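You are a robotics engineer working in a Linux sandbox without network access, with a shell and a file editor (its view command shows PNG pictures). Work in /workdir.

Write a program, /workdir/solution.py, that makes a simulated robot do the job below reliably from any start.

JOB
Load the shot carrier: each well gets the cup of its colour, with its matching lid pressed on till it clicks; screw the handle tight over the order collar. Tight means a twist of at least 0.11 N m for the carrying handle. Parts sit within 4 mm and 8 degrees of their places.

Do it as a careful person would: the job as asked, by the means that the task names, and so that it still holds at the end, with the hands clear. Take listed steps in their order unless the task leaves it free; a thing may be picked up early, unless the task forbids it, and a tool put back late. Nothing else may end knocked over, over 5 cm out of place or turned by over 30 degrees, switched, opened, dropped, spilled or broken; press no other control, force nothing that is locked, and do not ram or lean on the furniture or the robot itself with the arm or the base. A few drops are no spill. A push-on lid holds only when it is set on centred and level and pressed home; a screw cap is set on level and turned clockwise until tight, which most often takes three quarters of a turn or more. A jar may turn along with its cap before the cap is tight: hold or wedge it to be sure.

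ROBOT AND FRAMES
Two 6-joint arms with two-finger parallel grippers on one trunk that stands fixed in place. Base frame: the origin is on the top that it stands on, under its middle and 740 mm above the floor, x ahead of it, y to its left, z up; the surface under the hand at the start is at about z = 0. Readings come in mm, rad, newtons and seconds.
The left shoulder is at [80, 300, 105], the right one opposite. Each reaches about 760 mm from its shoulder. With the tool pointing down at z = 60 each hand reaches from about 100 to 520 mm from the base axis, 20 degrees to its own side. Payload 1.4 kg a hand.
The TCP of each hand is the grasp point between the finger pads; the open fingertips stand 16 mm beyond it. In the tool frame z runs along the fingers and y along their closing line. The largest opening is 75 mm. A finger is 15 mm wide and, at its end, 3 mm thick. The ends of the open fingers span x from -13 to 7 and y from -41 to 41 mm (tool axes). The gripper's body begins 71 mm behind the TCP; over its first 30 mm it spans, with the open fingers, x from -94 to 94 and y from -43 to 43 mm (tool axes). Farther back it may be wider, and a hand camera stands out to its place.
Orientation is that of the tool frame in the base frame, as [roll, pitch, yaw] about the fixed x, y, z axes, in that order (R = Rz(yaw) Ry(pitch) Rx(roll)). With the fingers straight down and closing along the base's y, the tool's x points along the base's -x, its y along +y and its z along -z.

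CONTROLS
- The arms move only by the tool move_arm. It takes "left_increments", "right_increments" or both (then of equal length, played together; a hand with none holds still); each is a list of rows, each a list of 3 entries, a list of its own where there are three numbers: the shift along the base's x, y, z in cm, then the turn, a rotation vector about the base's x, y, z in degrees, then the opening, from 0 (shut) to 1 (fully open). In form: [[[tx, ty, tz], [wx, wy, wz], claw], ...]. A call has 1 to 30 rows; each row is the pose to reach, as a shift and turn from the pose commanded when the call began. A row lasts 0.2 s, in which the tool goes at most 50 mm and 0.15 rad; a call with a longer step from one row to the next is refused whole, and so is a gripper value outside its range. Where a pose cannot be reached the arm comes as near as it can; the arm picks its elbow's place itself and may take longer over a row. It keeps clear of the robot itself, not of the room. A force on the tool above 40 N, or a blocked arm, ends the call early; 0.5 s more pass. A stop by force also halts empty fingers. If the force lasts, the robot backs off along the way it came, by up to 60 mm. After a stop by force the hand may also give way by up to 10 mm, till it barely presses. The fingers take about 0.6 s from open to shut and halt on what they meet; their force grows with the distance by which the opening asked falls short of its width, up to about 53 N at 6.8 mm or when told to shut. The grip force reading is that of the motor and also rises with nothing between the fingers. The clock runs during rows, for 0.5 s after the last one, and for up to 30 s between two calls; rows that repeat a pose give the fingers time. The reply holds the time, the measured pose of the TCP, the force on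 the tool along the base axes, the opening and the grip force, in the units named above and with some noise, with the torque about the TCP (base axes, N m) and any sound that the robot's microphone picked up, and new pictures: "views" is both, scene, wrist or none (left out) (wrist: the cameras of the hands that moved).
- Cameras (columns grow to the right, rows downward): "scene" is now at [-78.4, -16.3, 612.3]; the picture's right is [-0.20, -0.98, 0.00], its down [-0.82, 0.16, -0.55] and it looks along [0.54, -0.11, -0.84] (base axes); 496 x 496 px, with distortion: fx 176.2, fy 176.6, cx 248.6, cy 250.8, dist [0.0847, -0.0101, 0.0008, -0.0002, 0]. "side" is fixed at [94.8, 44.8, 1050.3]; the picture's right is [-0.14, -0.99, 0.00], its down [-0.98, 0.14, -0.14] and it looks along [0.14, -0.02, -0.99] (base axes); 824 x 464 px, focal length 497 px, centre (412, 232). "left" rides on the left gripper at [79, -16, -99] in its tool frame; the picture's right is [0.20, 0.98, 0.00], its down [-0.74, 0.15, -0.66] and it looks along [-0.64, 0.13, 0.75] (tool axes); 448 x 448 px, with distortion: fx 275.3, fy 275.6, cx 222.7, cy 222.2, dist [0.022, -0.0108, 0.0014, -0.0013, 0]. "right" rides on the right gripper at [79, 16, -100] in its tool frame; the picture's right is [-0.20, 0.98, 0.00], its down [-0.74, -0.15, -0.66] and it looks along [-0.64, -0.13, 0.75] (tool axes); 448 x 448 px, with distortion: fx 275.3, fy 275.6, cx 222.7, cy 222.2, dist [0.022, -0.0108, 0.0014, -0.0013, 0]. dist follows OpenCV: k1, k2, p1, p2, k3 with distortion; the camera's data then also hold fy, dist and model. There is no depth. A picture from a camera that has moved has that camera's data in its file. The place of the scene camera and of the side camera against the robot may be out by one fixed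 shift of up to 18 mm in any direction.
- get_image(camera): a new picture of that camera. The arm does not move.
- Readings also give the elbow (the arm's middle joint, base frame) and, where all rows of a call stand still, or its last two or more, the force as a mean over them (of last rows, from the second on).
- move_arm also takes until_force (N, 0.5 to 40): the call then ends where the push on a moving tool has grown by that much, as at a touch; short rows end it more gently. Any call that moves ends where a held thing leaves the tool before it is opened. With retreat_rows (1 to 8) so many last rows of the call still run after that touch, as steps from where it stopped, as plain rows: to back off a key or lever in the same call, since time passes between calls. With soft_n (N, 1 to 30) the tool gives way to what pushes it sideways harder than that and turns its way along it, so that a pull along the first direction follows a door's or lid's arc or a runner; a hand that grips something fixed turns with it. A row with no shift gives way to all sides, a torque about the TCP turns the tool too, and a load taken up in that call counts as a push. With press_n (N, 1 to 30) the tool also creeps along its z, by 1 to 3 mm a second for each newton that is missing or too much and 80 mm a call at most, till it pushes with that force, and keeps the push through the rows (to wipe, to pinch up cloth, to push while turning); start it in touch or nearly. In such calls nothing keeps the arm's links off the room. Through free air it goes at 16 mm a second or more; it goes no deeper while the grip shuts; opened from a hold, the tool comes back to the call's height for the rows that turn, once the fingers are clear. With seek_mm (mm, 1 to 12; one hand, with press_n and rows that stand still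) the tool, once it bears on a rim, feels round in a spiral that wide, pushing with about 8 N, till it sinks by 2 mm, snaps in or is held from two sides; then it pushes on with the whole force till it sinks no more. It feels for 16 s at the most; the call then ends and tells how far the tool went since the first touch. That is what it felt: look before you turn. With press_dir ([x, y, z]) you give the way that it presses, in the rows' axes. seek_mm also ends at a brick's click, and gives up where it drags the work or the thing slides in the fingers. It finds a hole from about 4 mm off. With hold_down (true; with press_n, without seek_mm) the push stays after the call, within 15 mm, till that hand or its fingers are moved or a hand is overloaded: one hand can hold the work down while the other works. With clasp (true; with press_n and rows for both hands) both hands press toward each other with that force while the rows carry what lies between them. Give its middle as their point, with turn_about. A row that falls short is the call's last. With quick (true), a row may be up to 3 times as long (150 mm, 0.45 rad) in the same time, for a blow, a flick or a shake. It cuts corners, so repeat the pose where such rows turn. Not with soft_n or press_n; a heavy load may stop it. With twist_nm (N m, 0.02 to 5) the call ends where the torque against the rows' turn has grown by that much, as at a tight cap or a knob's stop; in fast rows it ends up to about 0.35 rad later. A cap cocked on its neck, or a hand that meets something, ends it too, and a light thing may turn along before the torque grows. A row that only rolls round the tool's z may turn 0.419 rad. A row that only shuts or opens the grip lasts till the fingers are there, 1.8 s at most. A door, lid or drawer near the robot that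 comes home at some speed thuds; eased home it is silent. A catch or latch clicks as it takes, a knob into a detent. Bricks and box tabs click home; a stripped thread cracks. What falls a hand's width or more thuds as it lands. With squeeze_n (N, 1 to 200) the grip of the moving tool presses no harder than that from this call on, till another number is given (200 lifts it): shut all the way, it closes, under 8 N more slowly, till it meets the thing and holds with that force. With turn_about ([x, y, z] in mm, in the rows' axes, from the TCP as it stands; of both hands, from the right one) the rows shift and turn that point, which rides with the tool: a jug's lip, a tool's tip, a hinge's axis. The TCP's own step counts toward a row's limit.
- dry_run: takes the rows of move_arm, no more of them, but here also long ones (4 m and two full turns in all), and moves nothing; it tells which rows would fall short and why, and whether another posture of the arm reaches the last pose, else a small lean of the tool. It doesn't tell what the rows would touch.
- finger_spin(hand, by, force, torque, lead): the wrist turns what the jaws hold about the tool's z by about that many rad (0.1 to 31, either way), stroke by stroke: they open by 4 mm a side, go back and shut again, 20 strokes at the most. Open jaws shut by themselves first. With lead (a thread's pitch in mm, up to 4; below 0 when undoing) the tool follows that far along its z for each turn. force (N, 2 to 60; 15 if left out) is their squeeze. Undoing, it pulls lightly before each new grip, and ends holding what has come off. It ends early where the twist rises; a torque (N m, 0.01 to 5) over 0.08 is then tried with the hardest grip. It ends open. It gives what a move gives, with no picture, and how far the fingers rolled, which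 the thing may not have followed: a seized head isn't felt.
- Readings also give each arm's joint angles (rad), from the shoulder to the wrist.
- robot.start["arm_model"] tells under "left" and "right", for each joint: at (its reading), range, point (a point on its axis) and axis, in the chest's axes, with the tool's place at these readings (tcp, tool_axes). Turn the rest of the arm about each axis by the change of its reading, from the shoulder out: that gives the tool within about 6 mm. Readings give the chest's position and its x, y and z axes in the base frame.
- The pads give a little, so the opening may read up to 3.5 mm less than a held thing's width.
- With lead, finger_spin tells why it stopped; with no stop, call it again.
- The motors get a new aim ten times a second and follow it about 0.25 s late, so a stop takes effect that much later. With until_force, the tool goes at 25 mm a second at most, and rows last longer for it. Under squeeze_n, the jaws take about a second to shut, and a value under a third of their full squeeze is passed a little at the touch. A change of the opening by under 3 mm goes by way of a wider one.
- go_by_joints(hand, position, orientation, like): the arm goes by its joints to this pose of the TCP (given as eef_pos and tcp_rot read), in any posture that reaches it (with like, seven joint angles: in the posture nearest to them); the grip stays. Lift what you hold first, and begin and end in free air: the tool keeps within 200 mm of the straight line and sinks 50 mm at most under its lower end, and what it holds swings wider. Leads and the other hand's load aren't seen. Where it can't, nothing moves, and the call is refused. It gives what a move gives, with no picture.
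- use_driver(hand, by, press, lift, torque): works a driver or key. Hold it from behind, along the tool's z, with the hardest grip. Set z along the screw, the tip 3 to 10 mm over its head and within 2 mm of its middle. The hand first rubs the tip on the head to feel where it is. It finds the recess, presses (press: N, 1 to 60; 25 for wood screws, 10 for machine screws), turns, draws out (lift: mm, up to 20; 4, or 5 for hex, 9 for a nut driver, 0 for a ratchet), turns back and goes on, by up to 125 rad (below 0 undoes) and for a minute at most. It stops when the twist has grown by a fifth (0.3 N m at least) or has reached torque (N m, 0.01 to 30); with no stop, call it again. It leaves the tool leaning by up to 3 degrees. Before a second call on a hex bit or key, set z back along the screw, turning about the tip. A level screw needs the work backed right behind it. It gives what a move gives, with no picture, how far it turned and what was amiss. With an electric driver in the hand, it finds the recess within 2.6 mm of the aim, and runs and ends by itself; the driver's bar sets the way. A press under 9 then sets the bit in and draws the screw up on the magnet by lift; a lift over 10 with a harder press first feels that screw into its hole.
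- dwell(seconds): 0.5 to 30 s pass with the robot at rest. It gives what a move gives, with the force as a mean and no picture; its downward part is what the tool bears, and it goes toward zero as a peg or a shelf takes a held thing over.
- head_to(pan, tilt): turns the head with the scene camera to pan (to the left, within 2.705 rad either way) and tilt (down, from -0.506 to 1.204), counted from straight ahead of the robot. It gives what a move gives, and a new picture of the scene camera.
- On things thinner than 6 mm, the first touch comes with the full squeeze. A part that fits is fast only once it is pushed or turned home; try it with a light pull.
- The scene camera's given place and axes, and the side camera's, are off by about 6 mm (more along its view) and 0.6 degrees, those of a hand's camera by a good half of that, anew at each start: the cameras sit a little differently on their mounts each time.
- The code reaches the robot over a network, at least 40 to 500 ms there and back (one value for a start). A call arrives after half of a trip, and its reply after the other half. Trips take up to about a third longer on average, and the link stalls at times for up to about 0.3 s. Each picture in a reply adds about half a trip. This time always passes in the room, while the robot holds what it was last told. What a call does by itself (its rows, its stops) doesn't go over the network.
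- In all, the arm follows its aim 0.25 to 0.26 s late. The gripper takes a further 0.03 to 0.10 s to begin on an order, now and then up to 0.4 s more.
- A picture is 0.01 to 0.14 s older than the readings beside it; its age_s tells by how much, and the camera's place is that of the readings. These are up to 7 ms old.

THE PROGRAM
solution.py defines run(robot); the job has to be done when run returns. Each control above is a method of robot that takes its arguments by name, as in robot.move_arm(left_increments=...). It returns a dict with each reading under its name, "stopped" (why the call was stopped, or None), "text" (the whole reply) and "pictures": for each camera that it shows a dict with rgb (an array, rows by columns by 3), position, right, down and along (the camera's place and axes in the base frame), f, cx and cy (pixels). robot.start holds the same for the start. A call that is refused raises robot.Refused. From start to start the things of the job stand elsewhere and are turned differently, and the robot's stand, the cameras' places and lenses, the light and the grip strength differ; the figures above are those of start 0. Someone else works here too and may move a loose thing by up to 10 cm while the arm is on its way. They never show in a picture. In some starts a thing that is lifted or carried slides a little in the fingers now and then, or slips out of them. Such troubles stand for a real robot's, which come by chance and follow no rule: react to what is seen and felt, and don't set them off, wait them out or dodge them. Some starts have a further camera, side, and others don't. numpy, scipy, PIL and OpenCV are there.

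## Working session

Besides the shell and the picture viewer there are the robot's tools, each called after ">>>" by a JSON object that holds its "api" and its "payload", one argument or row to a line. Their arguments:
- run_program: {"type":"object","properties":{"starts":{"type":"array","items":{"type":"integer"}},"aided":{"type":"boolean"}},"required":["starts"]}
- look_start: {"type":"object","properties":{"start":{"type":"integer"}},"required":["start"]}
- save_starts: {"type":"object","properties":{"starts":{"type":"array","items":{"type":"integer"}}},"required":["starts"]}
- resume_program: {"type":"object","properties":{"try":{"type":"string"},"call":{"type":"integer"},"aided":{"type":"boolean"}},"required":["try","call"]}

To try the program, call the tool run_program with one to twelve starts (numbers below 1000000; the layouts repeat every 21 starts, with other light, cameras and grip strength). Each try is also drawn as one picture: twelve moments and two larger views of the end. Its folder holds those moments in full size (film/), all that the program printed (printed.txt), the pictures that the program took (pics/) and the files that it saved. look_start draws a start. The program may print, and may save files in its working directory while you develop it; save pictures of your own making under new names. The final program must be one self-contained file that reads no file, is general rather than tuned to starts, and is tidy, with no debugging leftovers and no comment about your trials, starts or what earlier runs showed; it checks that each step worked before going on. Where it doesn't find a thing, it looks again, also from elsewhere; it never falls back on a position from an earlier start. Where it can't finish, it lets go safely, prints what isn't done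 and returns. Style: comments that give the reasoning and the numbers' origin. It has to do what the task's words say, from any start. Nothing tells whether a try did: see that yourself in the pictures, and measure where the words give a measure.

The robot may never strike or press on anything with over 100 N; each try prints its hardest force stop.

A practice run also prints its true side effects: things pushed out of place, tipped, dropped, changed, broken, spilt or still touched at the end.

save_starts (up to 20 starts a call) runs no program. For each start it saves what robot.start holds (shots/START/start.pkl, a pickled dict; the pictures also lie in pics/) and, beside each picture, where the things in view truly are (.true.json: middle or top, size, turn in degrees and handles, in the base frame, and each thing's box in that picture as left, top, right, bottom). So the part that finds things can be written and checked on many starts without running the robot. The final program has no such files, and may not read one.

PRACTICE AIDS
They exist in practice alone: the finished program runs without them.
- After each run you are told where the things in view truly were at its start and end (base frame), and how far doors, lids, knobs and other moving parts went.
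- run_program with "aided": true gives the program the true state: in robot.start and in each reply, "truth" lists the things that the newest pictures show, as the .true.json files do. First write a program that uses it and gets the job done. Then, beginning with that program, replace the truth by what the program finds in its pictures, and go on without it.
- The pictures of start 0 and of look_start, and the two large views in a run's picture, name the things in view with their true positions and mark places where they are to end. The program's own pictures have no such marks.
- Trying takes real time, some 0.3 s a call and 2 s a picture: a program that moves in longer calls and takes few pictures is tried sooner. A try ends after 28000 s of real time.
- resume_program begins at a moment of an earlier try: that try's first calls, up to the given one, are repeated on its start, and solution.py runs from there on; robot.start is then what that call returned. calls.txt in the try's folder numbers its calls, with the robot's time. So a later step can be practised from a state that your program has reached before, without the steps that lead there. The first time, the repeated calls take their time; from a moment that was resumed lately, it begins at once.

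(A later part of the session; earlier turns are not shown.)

View /workdir/runs/063_start3067/film.png

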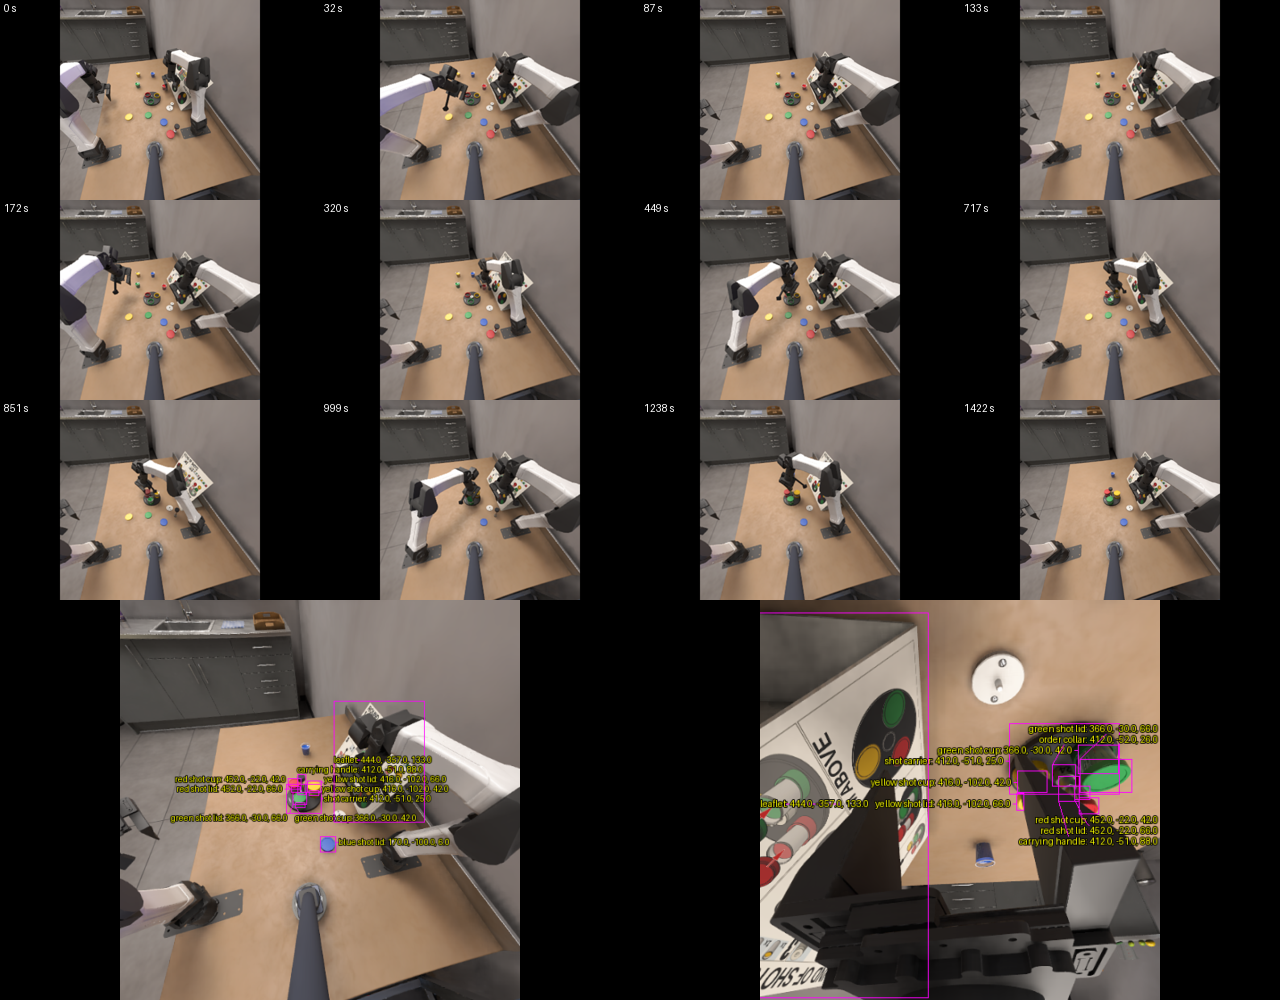

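```bash
cd /workdir; sed -n 1,560p solution.py
```

```text
"""Load the shot carrier in the leaflet's order: collar, cups, lids, handle.

Lengths are mm, angles rad, forces N.  The working frame has the table top at z = 0.

The arms' readings are some degrees off and their joints stick, while the collar and the
handle leave about 1 mm of play on the stud.  So each arm first calibrates itself on the
carrier, every pick and every placing is aimed with the hand's own camera, and every fine
move ends in a small dying shake that frees the joints from their friction.
"""
import copy
import functools
import itertools
from collections import namedtuple

import cv2
import numpy as np
from scipy.spatial.distance import cdist
from scipy.spatial.transform import Rotation

DEG, TURN = np.pi / 180, 2 * np.pi
UP = np.array([0.0, 0.0, 1.0])


class Failed(Exception):
    """A step did not work; the message says what was seen or felt."""


# ---------------------------------------------------------------------------- geometry

def rot(vector):
    return Rotation.from_rotvec(vector).as_matrix()


def rotvec(matrix):
    return Rotation.from_matrix(matrix).as_rotvec()


def rot_x(a):
    c, s = np.cos(a), np.sin(a)
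    return np.array([[1, 0, 0], [0, c, -s], [0, s, c]])


def rot_y(a):
    c, s = np.cos(a), np.sin(a)
    return np.array([[c, 0, s], [0, 1, 0], [-s, 0, c]])


def rot_z(a):
    c, s = np.cos(a), np.sin(a)
    return np.array([[c, -s, 0], [s, c, 0], [0, 0, 1]])


def norm(v):
    return np.linalg.norm(v, axis=-1)


def unit(v):
    return v / (norm(v)[..., None] + 1e-12)


def wrap(angle):
    return (angle + np.pi) % (2 * np.pi) - np.pi


def heading(angle):
    return np.array([np.cos(angle), np.sin(angle), 0.0])


def turn_between(a, b):
    """The shortest rotation that takes the unit vector a to b."""
    return rot(unit(np.cross(a, b)) * np.arccos(np.clip(a @ b, -1, 1)))


def circle(radius, z, count, first=0.0, last=360.0):
    """Points on a level arc; its ends are given in degrees."""
    a = (first + (last - first) * (np.arange(count) + 0.5) / count) * DEG
    return np.c_[radius * np.cos(a), radius * np.sin(a), np.full(count, float(z))]


class Pose:
    """A rigid transform: position p and rotation R."""

    def __init__(self, p=(0, 0, 0), R=np.eye(3)):
        self.p, self.R = np.array(p, float), R

    def __mul__(self, other):
        return Pose(self.p + self.R @ other.p, self.R @ other.R)

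    def __call__(self, points):
        return np.asarray(points, float) @ self.R.T + self.p

    def inverse(self):
        return Pose(-self.R.T @ self.p, self.R.T)

    def shifted(self, shift):
        return Pose(self.p + shift, self.R)

    def raised(self, height):
        return self.shifted(height * UP)

    def toward(self, other, share):
        return Pose(self.p + share * (other.p - self.p), rot(share * rotvec(other.R @ self.R.T)) @ self.R)

    def lean(self):
        """Angle between its z axis and the vertical."""
        return np.arccos(np.clip(self.R[2, 2], -1, 1))


def tool_axes(yaw, tilt):
    """Jaws level, the camera looking toward yaw, the fingers pointing forward of straight down by tilt."""
    return rot_z(yaw) @ rot_y(np.pi - tilt)


def yaw_and_tilt(R):
    yaw = np.arctan2(-R[0, 1], R[1, 1])
    return yaw, np.arctan2(R[:, 2] @ heading(yaw), -R[2, 2])


# ---------------------------------------------------------------------------- kinematics

# Link lengths and joint ranges are those of robot.start["arm_model"], without its dummy joint.
SIDE = {"left": 1.0, "right": -1.0}
SHOULDER_OUT, UPPER_ARM, FOREARM, FOREARM_BEND, WRIST = 20.0, 264.0, 252.2, 0.2401, 74.0
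WRIST_TO_TCP = np.array([44.0, 0.0, 166.3])
JOINT_LOW = np.array([-2.583, -1.536, 0.035, -1.536, 0.035, -2.059])
JOINT_HIGH = np.array([3.019, 2.059, 3.054, 1.536, 3.107, 2.059])


def arm_base(hand):
    """Where the arm's first axis passes shoulder height."""
    return np.array([60.0, 300.0 * SIDE[hand], 105.0])


def chain(hand, q):
    """The tool's pose and the points shoulder, elbow, the forearm's corner, first and second wrist joint."""
    side = SIDE[hand]
    R = rot_z(-side * q[0])
    points = [arm_base(hand) + R[:, 0] * SHOULDER_OUT]
    for length, pitch in ((UPPER_ARM, q[1]), (FOREARM * np.sin(FOREARM_BEND), q[1] + q[2] - np.pi / 2),
                          (FOREARM * np.cos(FOREARM_BEND), q[1] + q[2]), (WRIST, q[1] + q[2] + q[3])):
        points.append(points[-1] + length * (np.sin(pitch) * R[:, 0] + np.cos(pitch) * UP))
    R = R @ rot_y(q[1] + q[2] + q[3]) @ rot_x(side * (np.pi / 2 - q[4])) @ rot_z(-side * q[5])
    return Pose(points[-1] + R @ WRIST_TO_TCP, R), np.array(points)


def forward(hand, q):
    return chain(hand, q)[0]


def inverse(hand, pose):
    """Elbow-up joint angles for a tool pose, whatever their ranges; None beyond the arm's length."""
    side = SIDE[hand]
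    wrist = pose(-WRIST_TO_TCP) - arm_base(hand)
    bearing = np.arctan2(wrist[1], wrist[0])
    M = rot_z(-bearing) @ pose.R
    pitch = np.arctan2(M[0, 2], M[2, 2]) % (2 * np.pi)
    out = np.hypot(wrist[0], wrist[1]) - SHOULDER_OUT - WRIST * np.sin(pitch)
    up = wrist[2] - WRIST * np.cos(pitch)
    cos_elbow = (out ** 2 + up ** 2 - UPPER_ARM ** 2 - FOREARM ** 2) / (2 * UPPER_ARM * FOREARM)
    if abs(cos_elbow) > 1:
        return None
    elbow = np.arccos(cos_elbow)
    shoulder = np.arctan2(out, up) - np.arctan2(FOREARM * np.sin(elbow), UPPER_ARM + FOREARM * cos_elbow)
    elbow += FOREARM_BEND
    return np.array([-side * bearing, shoulder, elbow, pitch - shoulder - elbow,
                     np.pi / 2 + side * np.arcsin(np.clip(M[1, 2], -1, 1)), -side * np.arctan2(M[1, 0], M[1, 1])])


def joint_margin(q):
    """Distance from the nearest joint limit; the last 10 mm of the arm's length count as 0.05 rad."""
    if q is None:
        return -1.0
    return min((q - JOINT_LOW).min(), (JOINT_HIGH - q).min(), 0.32 * (q[2] - FOREARM_BEND) * abs(q[2] - FOREARM_BEND))


# ---------------------------------------------------------------------------- the parts

# Every part is a stack of upright cylinders about its foot.  The sizes were measured by fitting
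# these outlines to pictures from many sides.  `stuff` names the look of the surface: edges of
# "shiny", "pale" and "clear" stuff have no fixed colour, "plain" stuff only hides what lies
# behind it, and beside "murky" stuff no edge is trusted at all.
Solid = namedtuple("Solid", "stuff radius bottom top bore x y taper", defaults=(0.0, 0.0, 0.0, 0.0))

COLOURS = ("red", "green", "yellow", "blue")
DECK, WELL_TOP, STUD_TOP, WELL_CIRCLE = 16.0, 32.0, 49.0, 50.0
CUP_HEIGHT, DRINK_LEVEL, LID_HEIGHT, COLLAR_HEIGHT, HANDLE_HEIGHT = 51.7, 42.8, 10.8, 19.6, 104.0
LID_SEAT = 44.0  # a closed lid's skirt ends this far above its cup's foot


def part_solids(kind, colour=None):
    if kind == "cup":
        return [Solid(colour, 22.6, DRINK_LEVEL - 0.05, DRINK_LEVEL), Solid("clear", 22.6, 0.5, DRINK_LEVEL - 0.05, taper=0.078),
                Solid("shiny", 25.06, 50.05, CUP_HEIGHT, 23.4)]
    if kind == "lid":
        return [Solid(colour, 27.66, 0, LID_HEIGHT)]
    if kind == "collar":
        return [Solid("shiny", 13.85, 0, COLLAR_HEIGHT, 5.24), Solid("plain", 5.24, 0, COLLAR_HEIGHT - 0.05)]
    if kind == "handle":
        return [Solid("black", 15.8, 89.9, HANDLE_HEIGHT), Solid("shiny", 6.0, 17.6, 89.9),
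                Solid("pale", 10.6, 17.55, 17.6), Solid("shiny", 10.5, 0.2, 17.55)]
    return [Solid("white", 28.0, 0, 5.0), Solid("murky", 4.0, 5.0, 20.0)]


def carrier_solids(wells):
    """The empty carrier; wells maps each colour to its well's middle in the carrier's frame."""
    solids = [Solid("black", 78.9, 0, DECK - 2), Solid("black", 77.0, DECK - 2, DECK), Solid("murky", 4.5, DECK, STUD_TOP)]
    for colour, (x, y, _) in wells.items():
        solids += [Solid(colour, 26.25, DECK, WELL_TOP - 2, 21.75, x, y),
                   Solid(colour, 26.25, WELL_TOP - 2, WELL_TOP, 22.9, x, y)]
    return solids


def moved_solids(solids, shift):
    return [s._replace(x=s.x + shift[0], y=s.y + shift[1], bottom=s.bottom + shift[2], top=s.top + shift[2])
            for s in solids]


# ---------------------------------------------------------------------------- pictures

TABLE_RGB = np.float32([180, 145, 115])  # every picture is balanced so that the table has this colour


def ramp(value, low, high):
    return np.clip((value - low) / (high - low), 0, 1)


def likeness(rgb, stuff):
    """How much balanced colours look like a stuff, from 0 to 1."""
    r, g, b = (rgb[..., k] + 8 for k in range(3))
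    warm, mellow = np.log(r / g), np.log(g / b)  # both about 0.22 on the table, 0.3 in its shadows
    if stuff == "red":
        return ramp(warm - 0.5 * np.abs(mellow), 0.25, 0.6)
    if stuff == "green":
        return ramp(-warm, 0.0, 0.4) * ramp(mellow, -0.05, 0.15)
    if stuff == "yellow":
        return ramp(mellow - warm, 0.12, 0.55) * ramp(warm, -0.2, -0.05)
    if stuff == "blue":
        return ramp(-mellow, 0.12, 0.45)
    if stuff == "white":
        return ramp(warm + mellow, 0.36, 0.18) * ramp(b, 100, 150)
    if stuff == "table":
        return ramp(np.hypot(warm - 0.24, mellow - 0.26), 0.22, 0.12) * ramp(g, 45, 70)
    if stuff == "paper":
        return ramp(b, 110, 170) * ramp(warm, 0.19, 0.12)
    # Black plastic turns grey under a lamp, but never as warm as the table's shadows.
    return ramp(np.maximum(r, g) + 130 * np.clip(np.abs(warm + mellow), 0, 0.4), 170, 110)


def sample(image, pixels):
    """An image's values at any pixels.  Images are kept in whole hundredths, which takes a third of the memory."""
    columns, rows = np.moveaxis(np.asarray(pixels, np.float32), -1, 0)
    return cv2.remap(image, columns, rows, cv2.INTER_LINEAR, borderMode=cv2.BORDER_REPLICATE) * np.float32(0.01)


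def frame_mask(image):
    return np.pad(np.zeros(np.subtract(image.shape[:2], 6), np.uint8), 3, constant_values=100)


def tint(rgb):
    """How far red outweighs green, and green blue.  The wall's and the paper's are 0.2 or more from the table's."""
    return np.log((rgb[..., :2] + 1) / (rgb[..., 1:] + 1))


def unclipped(rgb, table):
    """Where the table is too bright for the camera, fill the clipped channels up to its tint."""
    rgb = np.array(rgb, np.float32)
    for k in (1, 0):
        filled = np.minimum(rgb[..., k + 1] / table[k + 1], 1.2) * table[k]
        rgb[..., k] = np.maximum(rgb[..., k], filled * (rgb[..., :k + 1] > 250).all(-1))
    return rgb


def table_colour(rgb, guess):
    """The table's colour in a picture, from the pixels that are about like the guess."""
    pixels = rgb[::3, ::3].reshape(-1, 3)
    pixels = pixels[(norm(tint(pixels) - tint(guess)) < 0.13) & (pixels[:, 1] > 0.45 * guess[1])]
    return np.float32(np.percentile(pixels, 65, axis=0) if len(pixels) > 500 else guess)


def learn_table(picture):
    """The table's colour in a camera of unknown cast: at the start it is the warmest of the large pale areas."""
    dazzled = (np.asarray(picture["rgb"])[..., 0] > 250).mean() > 0.2
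    rgb = unclipped(picture["rgb"], TABLE_RGB * (3 if dazzled else 1))
    pixels = cv2.blur(rgb, (4, 4))[::4, ::4].reshape(-1, 3)
    pale = pixels[(pixels[:, 1] > 45) & (np.abs(tint(pixels) - tint(TABLE_RGB)) < 0.25).all(1)]
    colour = pale[np.argsort(-tint(pale).sum(1))[:len(pale) // 4]].mean(0)
    for _ in range(4):
        colour = table_colour(rgb, colour)
    return colour


class View:
    """A colour-balanced picture, its camera, and a mask of what the robot hides in it."""

    def __init__(self, picture, table):
        rgb = unclipped(picture["rgb"], table)
        self.rgb = np.uint16(100 * np.minimum(rgb * TABLE_RGB / table_colour(rgb, table), 650))
        axes = np.column_stack([picture["right"], picture["down"], picture["along"]])
        self.pose = Pose(picture["position"], Rotation.from_matrix(axes).as_matrix())
        self.focal = np.array([picture["f"], picture.get("fy", picture["f"])])
        self.middle = np.array([picture["cx"], picture["cy"]]) - 0.5
        self.lens = np.array(picture.get("dist", np.zeros(5)), float)
        self.hidden = frame_mask(rgb)
        self.maps = {}

    def unmasked(self):
        view = copy.copy(self)
        view.hidden = frame_mask(self.rgb)
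        return view

    def like(self, stuff):
        if stuff not in self.maps:
            self.maps[stuff] = np.uint8(100 * likeness(self.rgb * np.float32(0.01), stuff) + 0.5)
        return self.maps[stuff]

    def distort(self, x, y):
        k1, k2, p1, p2, k3 = self.lens
        r = x * x + y * y
        gain = 1 + r * (k1 + r * (k2 + r * k3))
        return x * gain + 2 * p1 * x * y + p2 * (r + 2 * x * x), y * gain + p1 * (r + 2 * y * y) + 2 * p2 * x * y

    def project(self, points):
        local = (np.asarray(points, float) - self.pose.p) @ self.pose.R
        # Clipped outside the picture, where the lens polynomial would fold back into it.
        flat = np.clip(local[..., :2] / np.maximum(local[..., 2:], 1e-3), -1.7, 1.7)
        return np.stack(self.distort(flat[..., 0], flat[..., 1]), -1) * self.focal + self.middle

    def rays(self, pixels):
        seen = (np.asarray(pixels, float) - self.middle) / self.focal
        flat = seen.copy()
        for _ in range(6):
            flat += seen - np.stack(self.distort(flat[..., 0], flat[..., 1]), -1)
        return unit(np.concatenate([flat, np.ones_like(flat[..., :1])], -1)) @ self.pose.R.T

    def on_level(self, pixels, z):
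        rays = self.rays(pixels)
        return self.pose.p + rays * ((z - self.pose.p[2]) / np.minimum(rays[..., 2], -1e-3))[..., None]

    def hide(self, points):
        """Mask the convex body with these corners, and three pixels round it."""
        ahead = (np.asarray(points) - self.pose.p) @ self.pose.R[:, 2] > 1
        if ahead.any():
            hull = cv2.convexHull(self.project(points)[ahead].round().astype(np.int32))
            cv2.fillConvexPoly(self.hidden, hull, 100)
            cv2.polylines(self.hidden, [hull], True, 100, 6)


# ---------------------------------------------------------------------------- outline fitting

# Share and count of the outline's points that lie on an edge; merit is that share, less for an unlikely pose.
Fit = namedtuple("Fit", "pose share count merit")


def radius_at(solid, height):
    return solid.radius - solid.taper * (solid.top - height)


def first_hit(solids, eye, rays):
    """For each ray the stuff that it meets first ("" for none)."""
    nearest, stuff = np.full(len(rays), np.inf), np.full(len(rays), "", "U8")
    rise = np.where(np.abs(rays[:, 2]) < 1e-9, 1e-9, rays[:, 2])
    for s in solids:
        offset = eye[:2] - [s.x, s.y]
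        radius = radius_at(s, eye[2])
        flat = np.maximum(rays[:, 0] ** 2 + rays[:, 1] ** 2 - (s.taper * rise) ** 2, 1e-9)
        closest = (radius * s.taper * rise - rays[:, :2] @ offset) / flat
        miss = offset @ offset / flat - closest ** 2
        outer, inner = (np.sqrt(np.maximum(r * r / flat - miss, 0)) for r in (radius, s.bore))
        ends = np.sort([(s.bottom - eye[2]) / rise, (s.top - eye[2]) / rise], axis=0)
        enter, leave = np.maximum(ends[0], closest - outer), np.minimum(ends[1], closest + outer)
        enter = np.where(np.abs(enter - closest) < inner, closest + inner, enter)
        hit = (enter < leave) & (enter > 0) & (enter < nearest)
        nearest[hit], stuff[hit] = enter[hit], s.stuff
    return stuff


def outline(view, solids, pose):
    """The visible borders between stuffs: model points, their pixels, outward normals and stuffs."""
    eye = pose.inverse()(view.pose.p)
    points, tangents, stuffs = [], [], []
    for s in solids:
        if s.stuff in ("plain", "murky"):
            continue
        lines = [circle(r, z, int(20 + 1.6 * r)) for z in ([s.top, s.bottom] if s.top - s.bottom > 0.1 else [s.top])
                 for r in (radius_at(s, z), s.bore) if r]
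        along = [unit(np.cross(UP, line)) for line in lines]
        dx, dy = eye[:2] - [s.x, s.y]
        if np.hypot(dx, dy) > radius_at(s, eye[2]):
            heights = np.arange(s.bottom + 2, s.top - 1, 2.5)[:, None]
            for side in (-1, 1):
                angle = np.arctan2(dy, dx) + side * np.arccos(radius_at(s, eye[2]) / np.hypot(dx, dy))
                lines.append(radius_at(s, heights) * heading(angle) + heights * UP)
                along.append(np.ones_like(heights) * (UP + s.taper * heading(angle)))
        points.append(np.vstack(lines) + [s.x, s.y, 0])
        tangents += along
        stuffs += [s.stuff] * len(points[-1])
    points, stuffs = np.vstack(points), np.array(stuffs)
    pixels = view.project(pose(points))
    normals = unit((view.project(pose(points + 0.2 * np.vstack(tangents))) - pixels)[:, ::-1] * [-1, 1])
    far_a, a, b, far_b = (first_hit(solids, eye, view.rays(pixels + step * normals) @ pose.R)
                          for step in (-2.2, -0.4, 0.4, 2.2))
    keep = (a != b) & (a == far_a) & (b == far_b) & ((a == stuffs) | (b == stuffs)) & (a != "murky") & (b != "murky")
    keep &= ~np.isin(stuffs, COLOURS) | ((a != "clear") & (b != "clear"))  # a drink's colour goes on down its cup
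    keep &= sample(view.hidden, pixels[None])[0] < 0.01
    normals[b == stuffs] *= -1
    return points[keep], pixels[keep], normals[keep], stuffs[keep]


def find_edges(view, pixels, normals, stuffs, reach):
    """Search up to `reach` pixels along each normal for the place where its stuff ends."""
    def across(centres, steps):
        return sample(view.rgb, centres[:, None] + steps[:, None] * normals[:, None])

    steps = np.arange(-reach - 1.5, reach + 1.6, 0.5)
    colours = across(pixels, steps)
    inner = (colours[:, :-6] + colours[:, 1:-5]) / 2
    outer = (colours[:, 6:] + colours[:, 5:-1]) / 2
    contrast = np.log((inner + 15) / (outer + 15))
    drop = np.minimum(norm(contrast) + 3 * norm(contrast - contrast.mean(-1, keepdims=True)), 2.5)
    for stuff in set(stuffs) - {"shiny", "pale", "clear"}:
        rows = stuffs == stuff
        fall = likeness(inner[rows], stuff) - likeness(outer[rows], stuff)
        if stuff in ("white", "black"):
            fall += contrast[rows][..., 2] if stuff == "white" else -contrast[rows][..., 0]
        drop[rows] *= ramp(fall, 0, 0.4)
    steps = steps[3:-3]
    best = (drop * (1 - 0.5 * (steps / reach) ** 2)).argmax(1)
    edges = pixels + steps[best, None] * normals
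    # The edge lies where the colour is half way; in linear light, or bright things would look too large.
    for _ in range(2):
        light = across(edges, np.arange(-2.5, 2.6, 0.5)) ** 2
        light -= 0.6 * light.mean(-1, keepdims=True)
        inner, outer = light[:, :2].mean(1, keepdims=True), light[:, -2:].mean(1, keepdims=True)
        inside = ((light[:, 2:-2] - outer) * (inner - outer)).sum(-1) / (((inner - outer) ** 2).sum(-1) + 1)
        edges += np.clip((inside.sum(1) - 3.5) / 2, -0.7, 0.7)[:, None] * normals
    return edges, drop[np.arange(len(best)), best] > 0.2


def fit_outline(view, solids, guess, shift_sd, turn_sd, reaches=(7, 4, 2.5, 2), pivot=(0, 0, 0), start=None):
    """Move a model from `start` until its outline lies on the picture's edges.

    shift_sd and turn_sd tell how far it may be from `guess`, along and about the frame's axes.
    """
    prior = 1 / np.r_[np.ones(3) * shift_sd, np.ones(3) * turn_sd].clip(1e-6) ** 2
    centre = guess(pivot)

    def posed(x):
        turn = rot(x[3:])
        return Pose(centre + x[:3] + turn @ (guess.p - centre), turn @ guess.R)

    x = np.zeros(6) if start is None else np.r_[start(pivot) - centre, rotvec(start.R @ guess.R.T)]
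    for reach in reaches:
        points, pixels, normals, stuffs = outline(view, solids, posed(x))
        if len(points) < 10:
            return Fit(guess, 0.0, 0, 0.0)
        edges, found = find_edges(view, pixels, normals, stuffs, reach)
        trust = found * np.where(stuffs == "clear", 0.3, 1)  # a cup's wall and its drink give two edges, 1 mm apart

        def misses(x):
            return ((view.project(posed(x)(points)) - edges) * normals).sum(1)

        slopes = np.array([(misses(x + 1e-4 * e) - misses(x)) / 1e-4 for e in np.eye(6)]).T
        for scale in (0.6, 0.35, 0.22, 0.22):
            weights = trust / (1 + (misses(x) / (scale * reach)) ** 2)
            # Neighbouring edges err together: they count as 30 independent ones, good to 0.3 pixels.
            weighted = slopes.T * weights * min(1, 30 / len(points)) / 0.3 ** 2
            x -= np.linalg.solve(weighted @ slopes + np.diag(prior), weighted @ misses(x) + prior * x)
    matched = found & (np.abs(misses(x)) < 1)
    return Fit(posed(x), matched.mean(), int(matched.sum()), matched.mean() - 0.01 * prior @ x ** 2)


def best_fit(fits):
    return max(fits, key=lambda fit: fit.merit)


# ---------------------------------------------------------------------------- an arm

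WIDE = 75.0  # the largest opening
# Corners of a finger as (x, distance from its pad, z) in the tool frame, read off the hand pictures.
FINGER = np.array([[8, 0, 15], [8, 3.5, 15], [-6, 0, 16], [10, 0, -74], [10, 24, -66], [-85, 0, -66]])
FINGER_APEX = np.array([6.0, 1.6, 14.0])
# A shake of about twice the joints' dead band (4 to 7 mrad), mixed so that little of it reaches the tool.
SHAKE = 0.014 * np.array([0.5, 0.6, -1, 1.5, 1, 1])
STIFFNESS = 1000.0 * np.array([80, 80, 80, 10, 10, 10])  # N mm for each rad that a joint is held from its aim
# How far an arm may be from its readings: six joint offsets, the lean and the shift of its base, its
# reach, and the turn of the camera on its mount.
ERROR_SD = np.r_[[3 * DEG] * 6, [1 * DEG] * 2, 20, 20, 5, 5, [0.35 * DEG] * 3]


class Arm:
    """Moves one arm in the working frame, correcting for what it has learned of its own errors."""

    def __init__(self, robot, hand):
        self.robot, self.hand = robot, hand
        self.error = np.zeros(len(ERROR_SD))
        self.clicks = 0
        self.take(robot.start)
        self.command = self.reading
        self.opening = WIDE
        self.parked = self.joints
        self.table = learn_table(robot.start["pictures"][hand])
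        self.mount = self.reading.inverse() * View(robot.start["pictures"][hand], self.table).pose
        self.held = None  # the thing between the fingers
        self.grasp = self.grip = None  # its pose in the tool frame: when it was taken, and as last seen

    def take(self, reply):
        self.reply = reply
        self.reading = Pose(reply[self.hand + "_eef_pos"],
                            Rotation.from_euler("xyz", reply[self.hand + "_tcp_rot"]).as_matrix())
        self.width = reply[self.hand + "_grip_width"]
        self.clicks += any(sound in str(reply.get("heard")) for sound in ("snap", "click"))
        self.joints = inverse(self.hand, self.reading)  # finer than the joint readings
        if self.joints is None:
            self.joints = np.delete(reply[self.hand + "_joint angles"], 2)

    # What the readings mean

    def pose_at(self, joints, error=None):
        """Where the tool truly is when the joints read so."""
        error = self.error if error is None else error
        pose = forward(self.hand, joints + error[:6])
        foot = arm_base(self.hand) * [1, 1, 0]
        reach = error[11] * heading(-SIDE[self.hand] * joints[0])
        return Pose(foot + error[8:11], rot_y(error[7]) @ rot_x(error[6])) * pose.shifted(reach - foot)

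    def joints_for(self, pose):
        """The joint readings that put the tool at a pose; None beyond the arm's length."""
        foot = arm_base(self.hand) * [1, 1, 0]
        base = Pose(foot + self.error[8:11], rot_y(self.error[7]) @ rot_x(self.error[6]))
        local = base.inverse() * pose
        reach = self.error[11] * unit(local(-WRIST_TO_TCP) * [1, 1, 0])
        joints = inverse(self.hand, local.shifted(foot - reach))
        return None if joints is None else joints - self.error[:6]

    @property
    def pose(self):
        return self.pose_at(self.joints)

    @property
    def base(self):
        return arm_base(self.hand) + self.error[8:11]

    # Moving

    def send(self, path, **options):
        """One move_arm call through a list of joint readings."""
        goals = [forward(self.hand, joints) for joints in path]
        rows = [[((g.p - self.command.p) / 10).tolist(), (rotvec(g.R @ self.command.R.T) / DEG).tolist(),
                 float(self.opening / WIDE)] for g in goals]
        self.take(self.robot.move_arm(**{self.hand + "_increments": rows}, **options))
        trouble = self.reply["stopped"] or next((why for key, why in self.reply.items() if "out of reach" in key), None)
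        self.command = self.reading if trouble else goals[-1]
        if trouble:
            raise Failed(f"the {self.hand} arm did not get there: {trouble}")

    def follow(self, path, elbow_step=np.inf):
        """Go through any number of joint readings, with rows put in where a step is too long for one."""
        rows = [self.aimed_joints()]
        for joints in path:
            step = forward(self.hand, rows[-1]).inverse() * forward(self.hand, joints)
```

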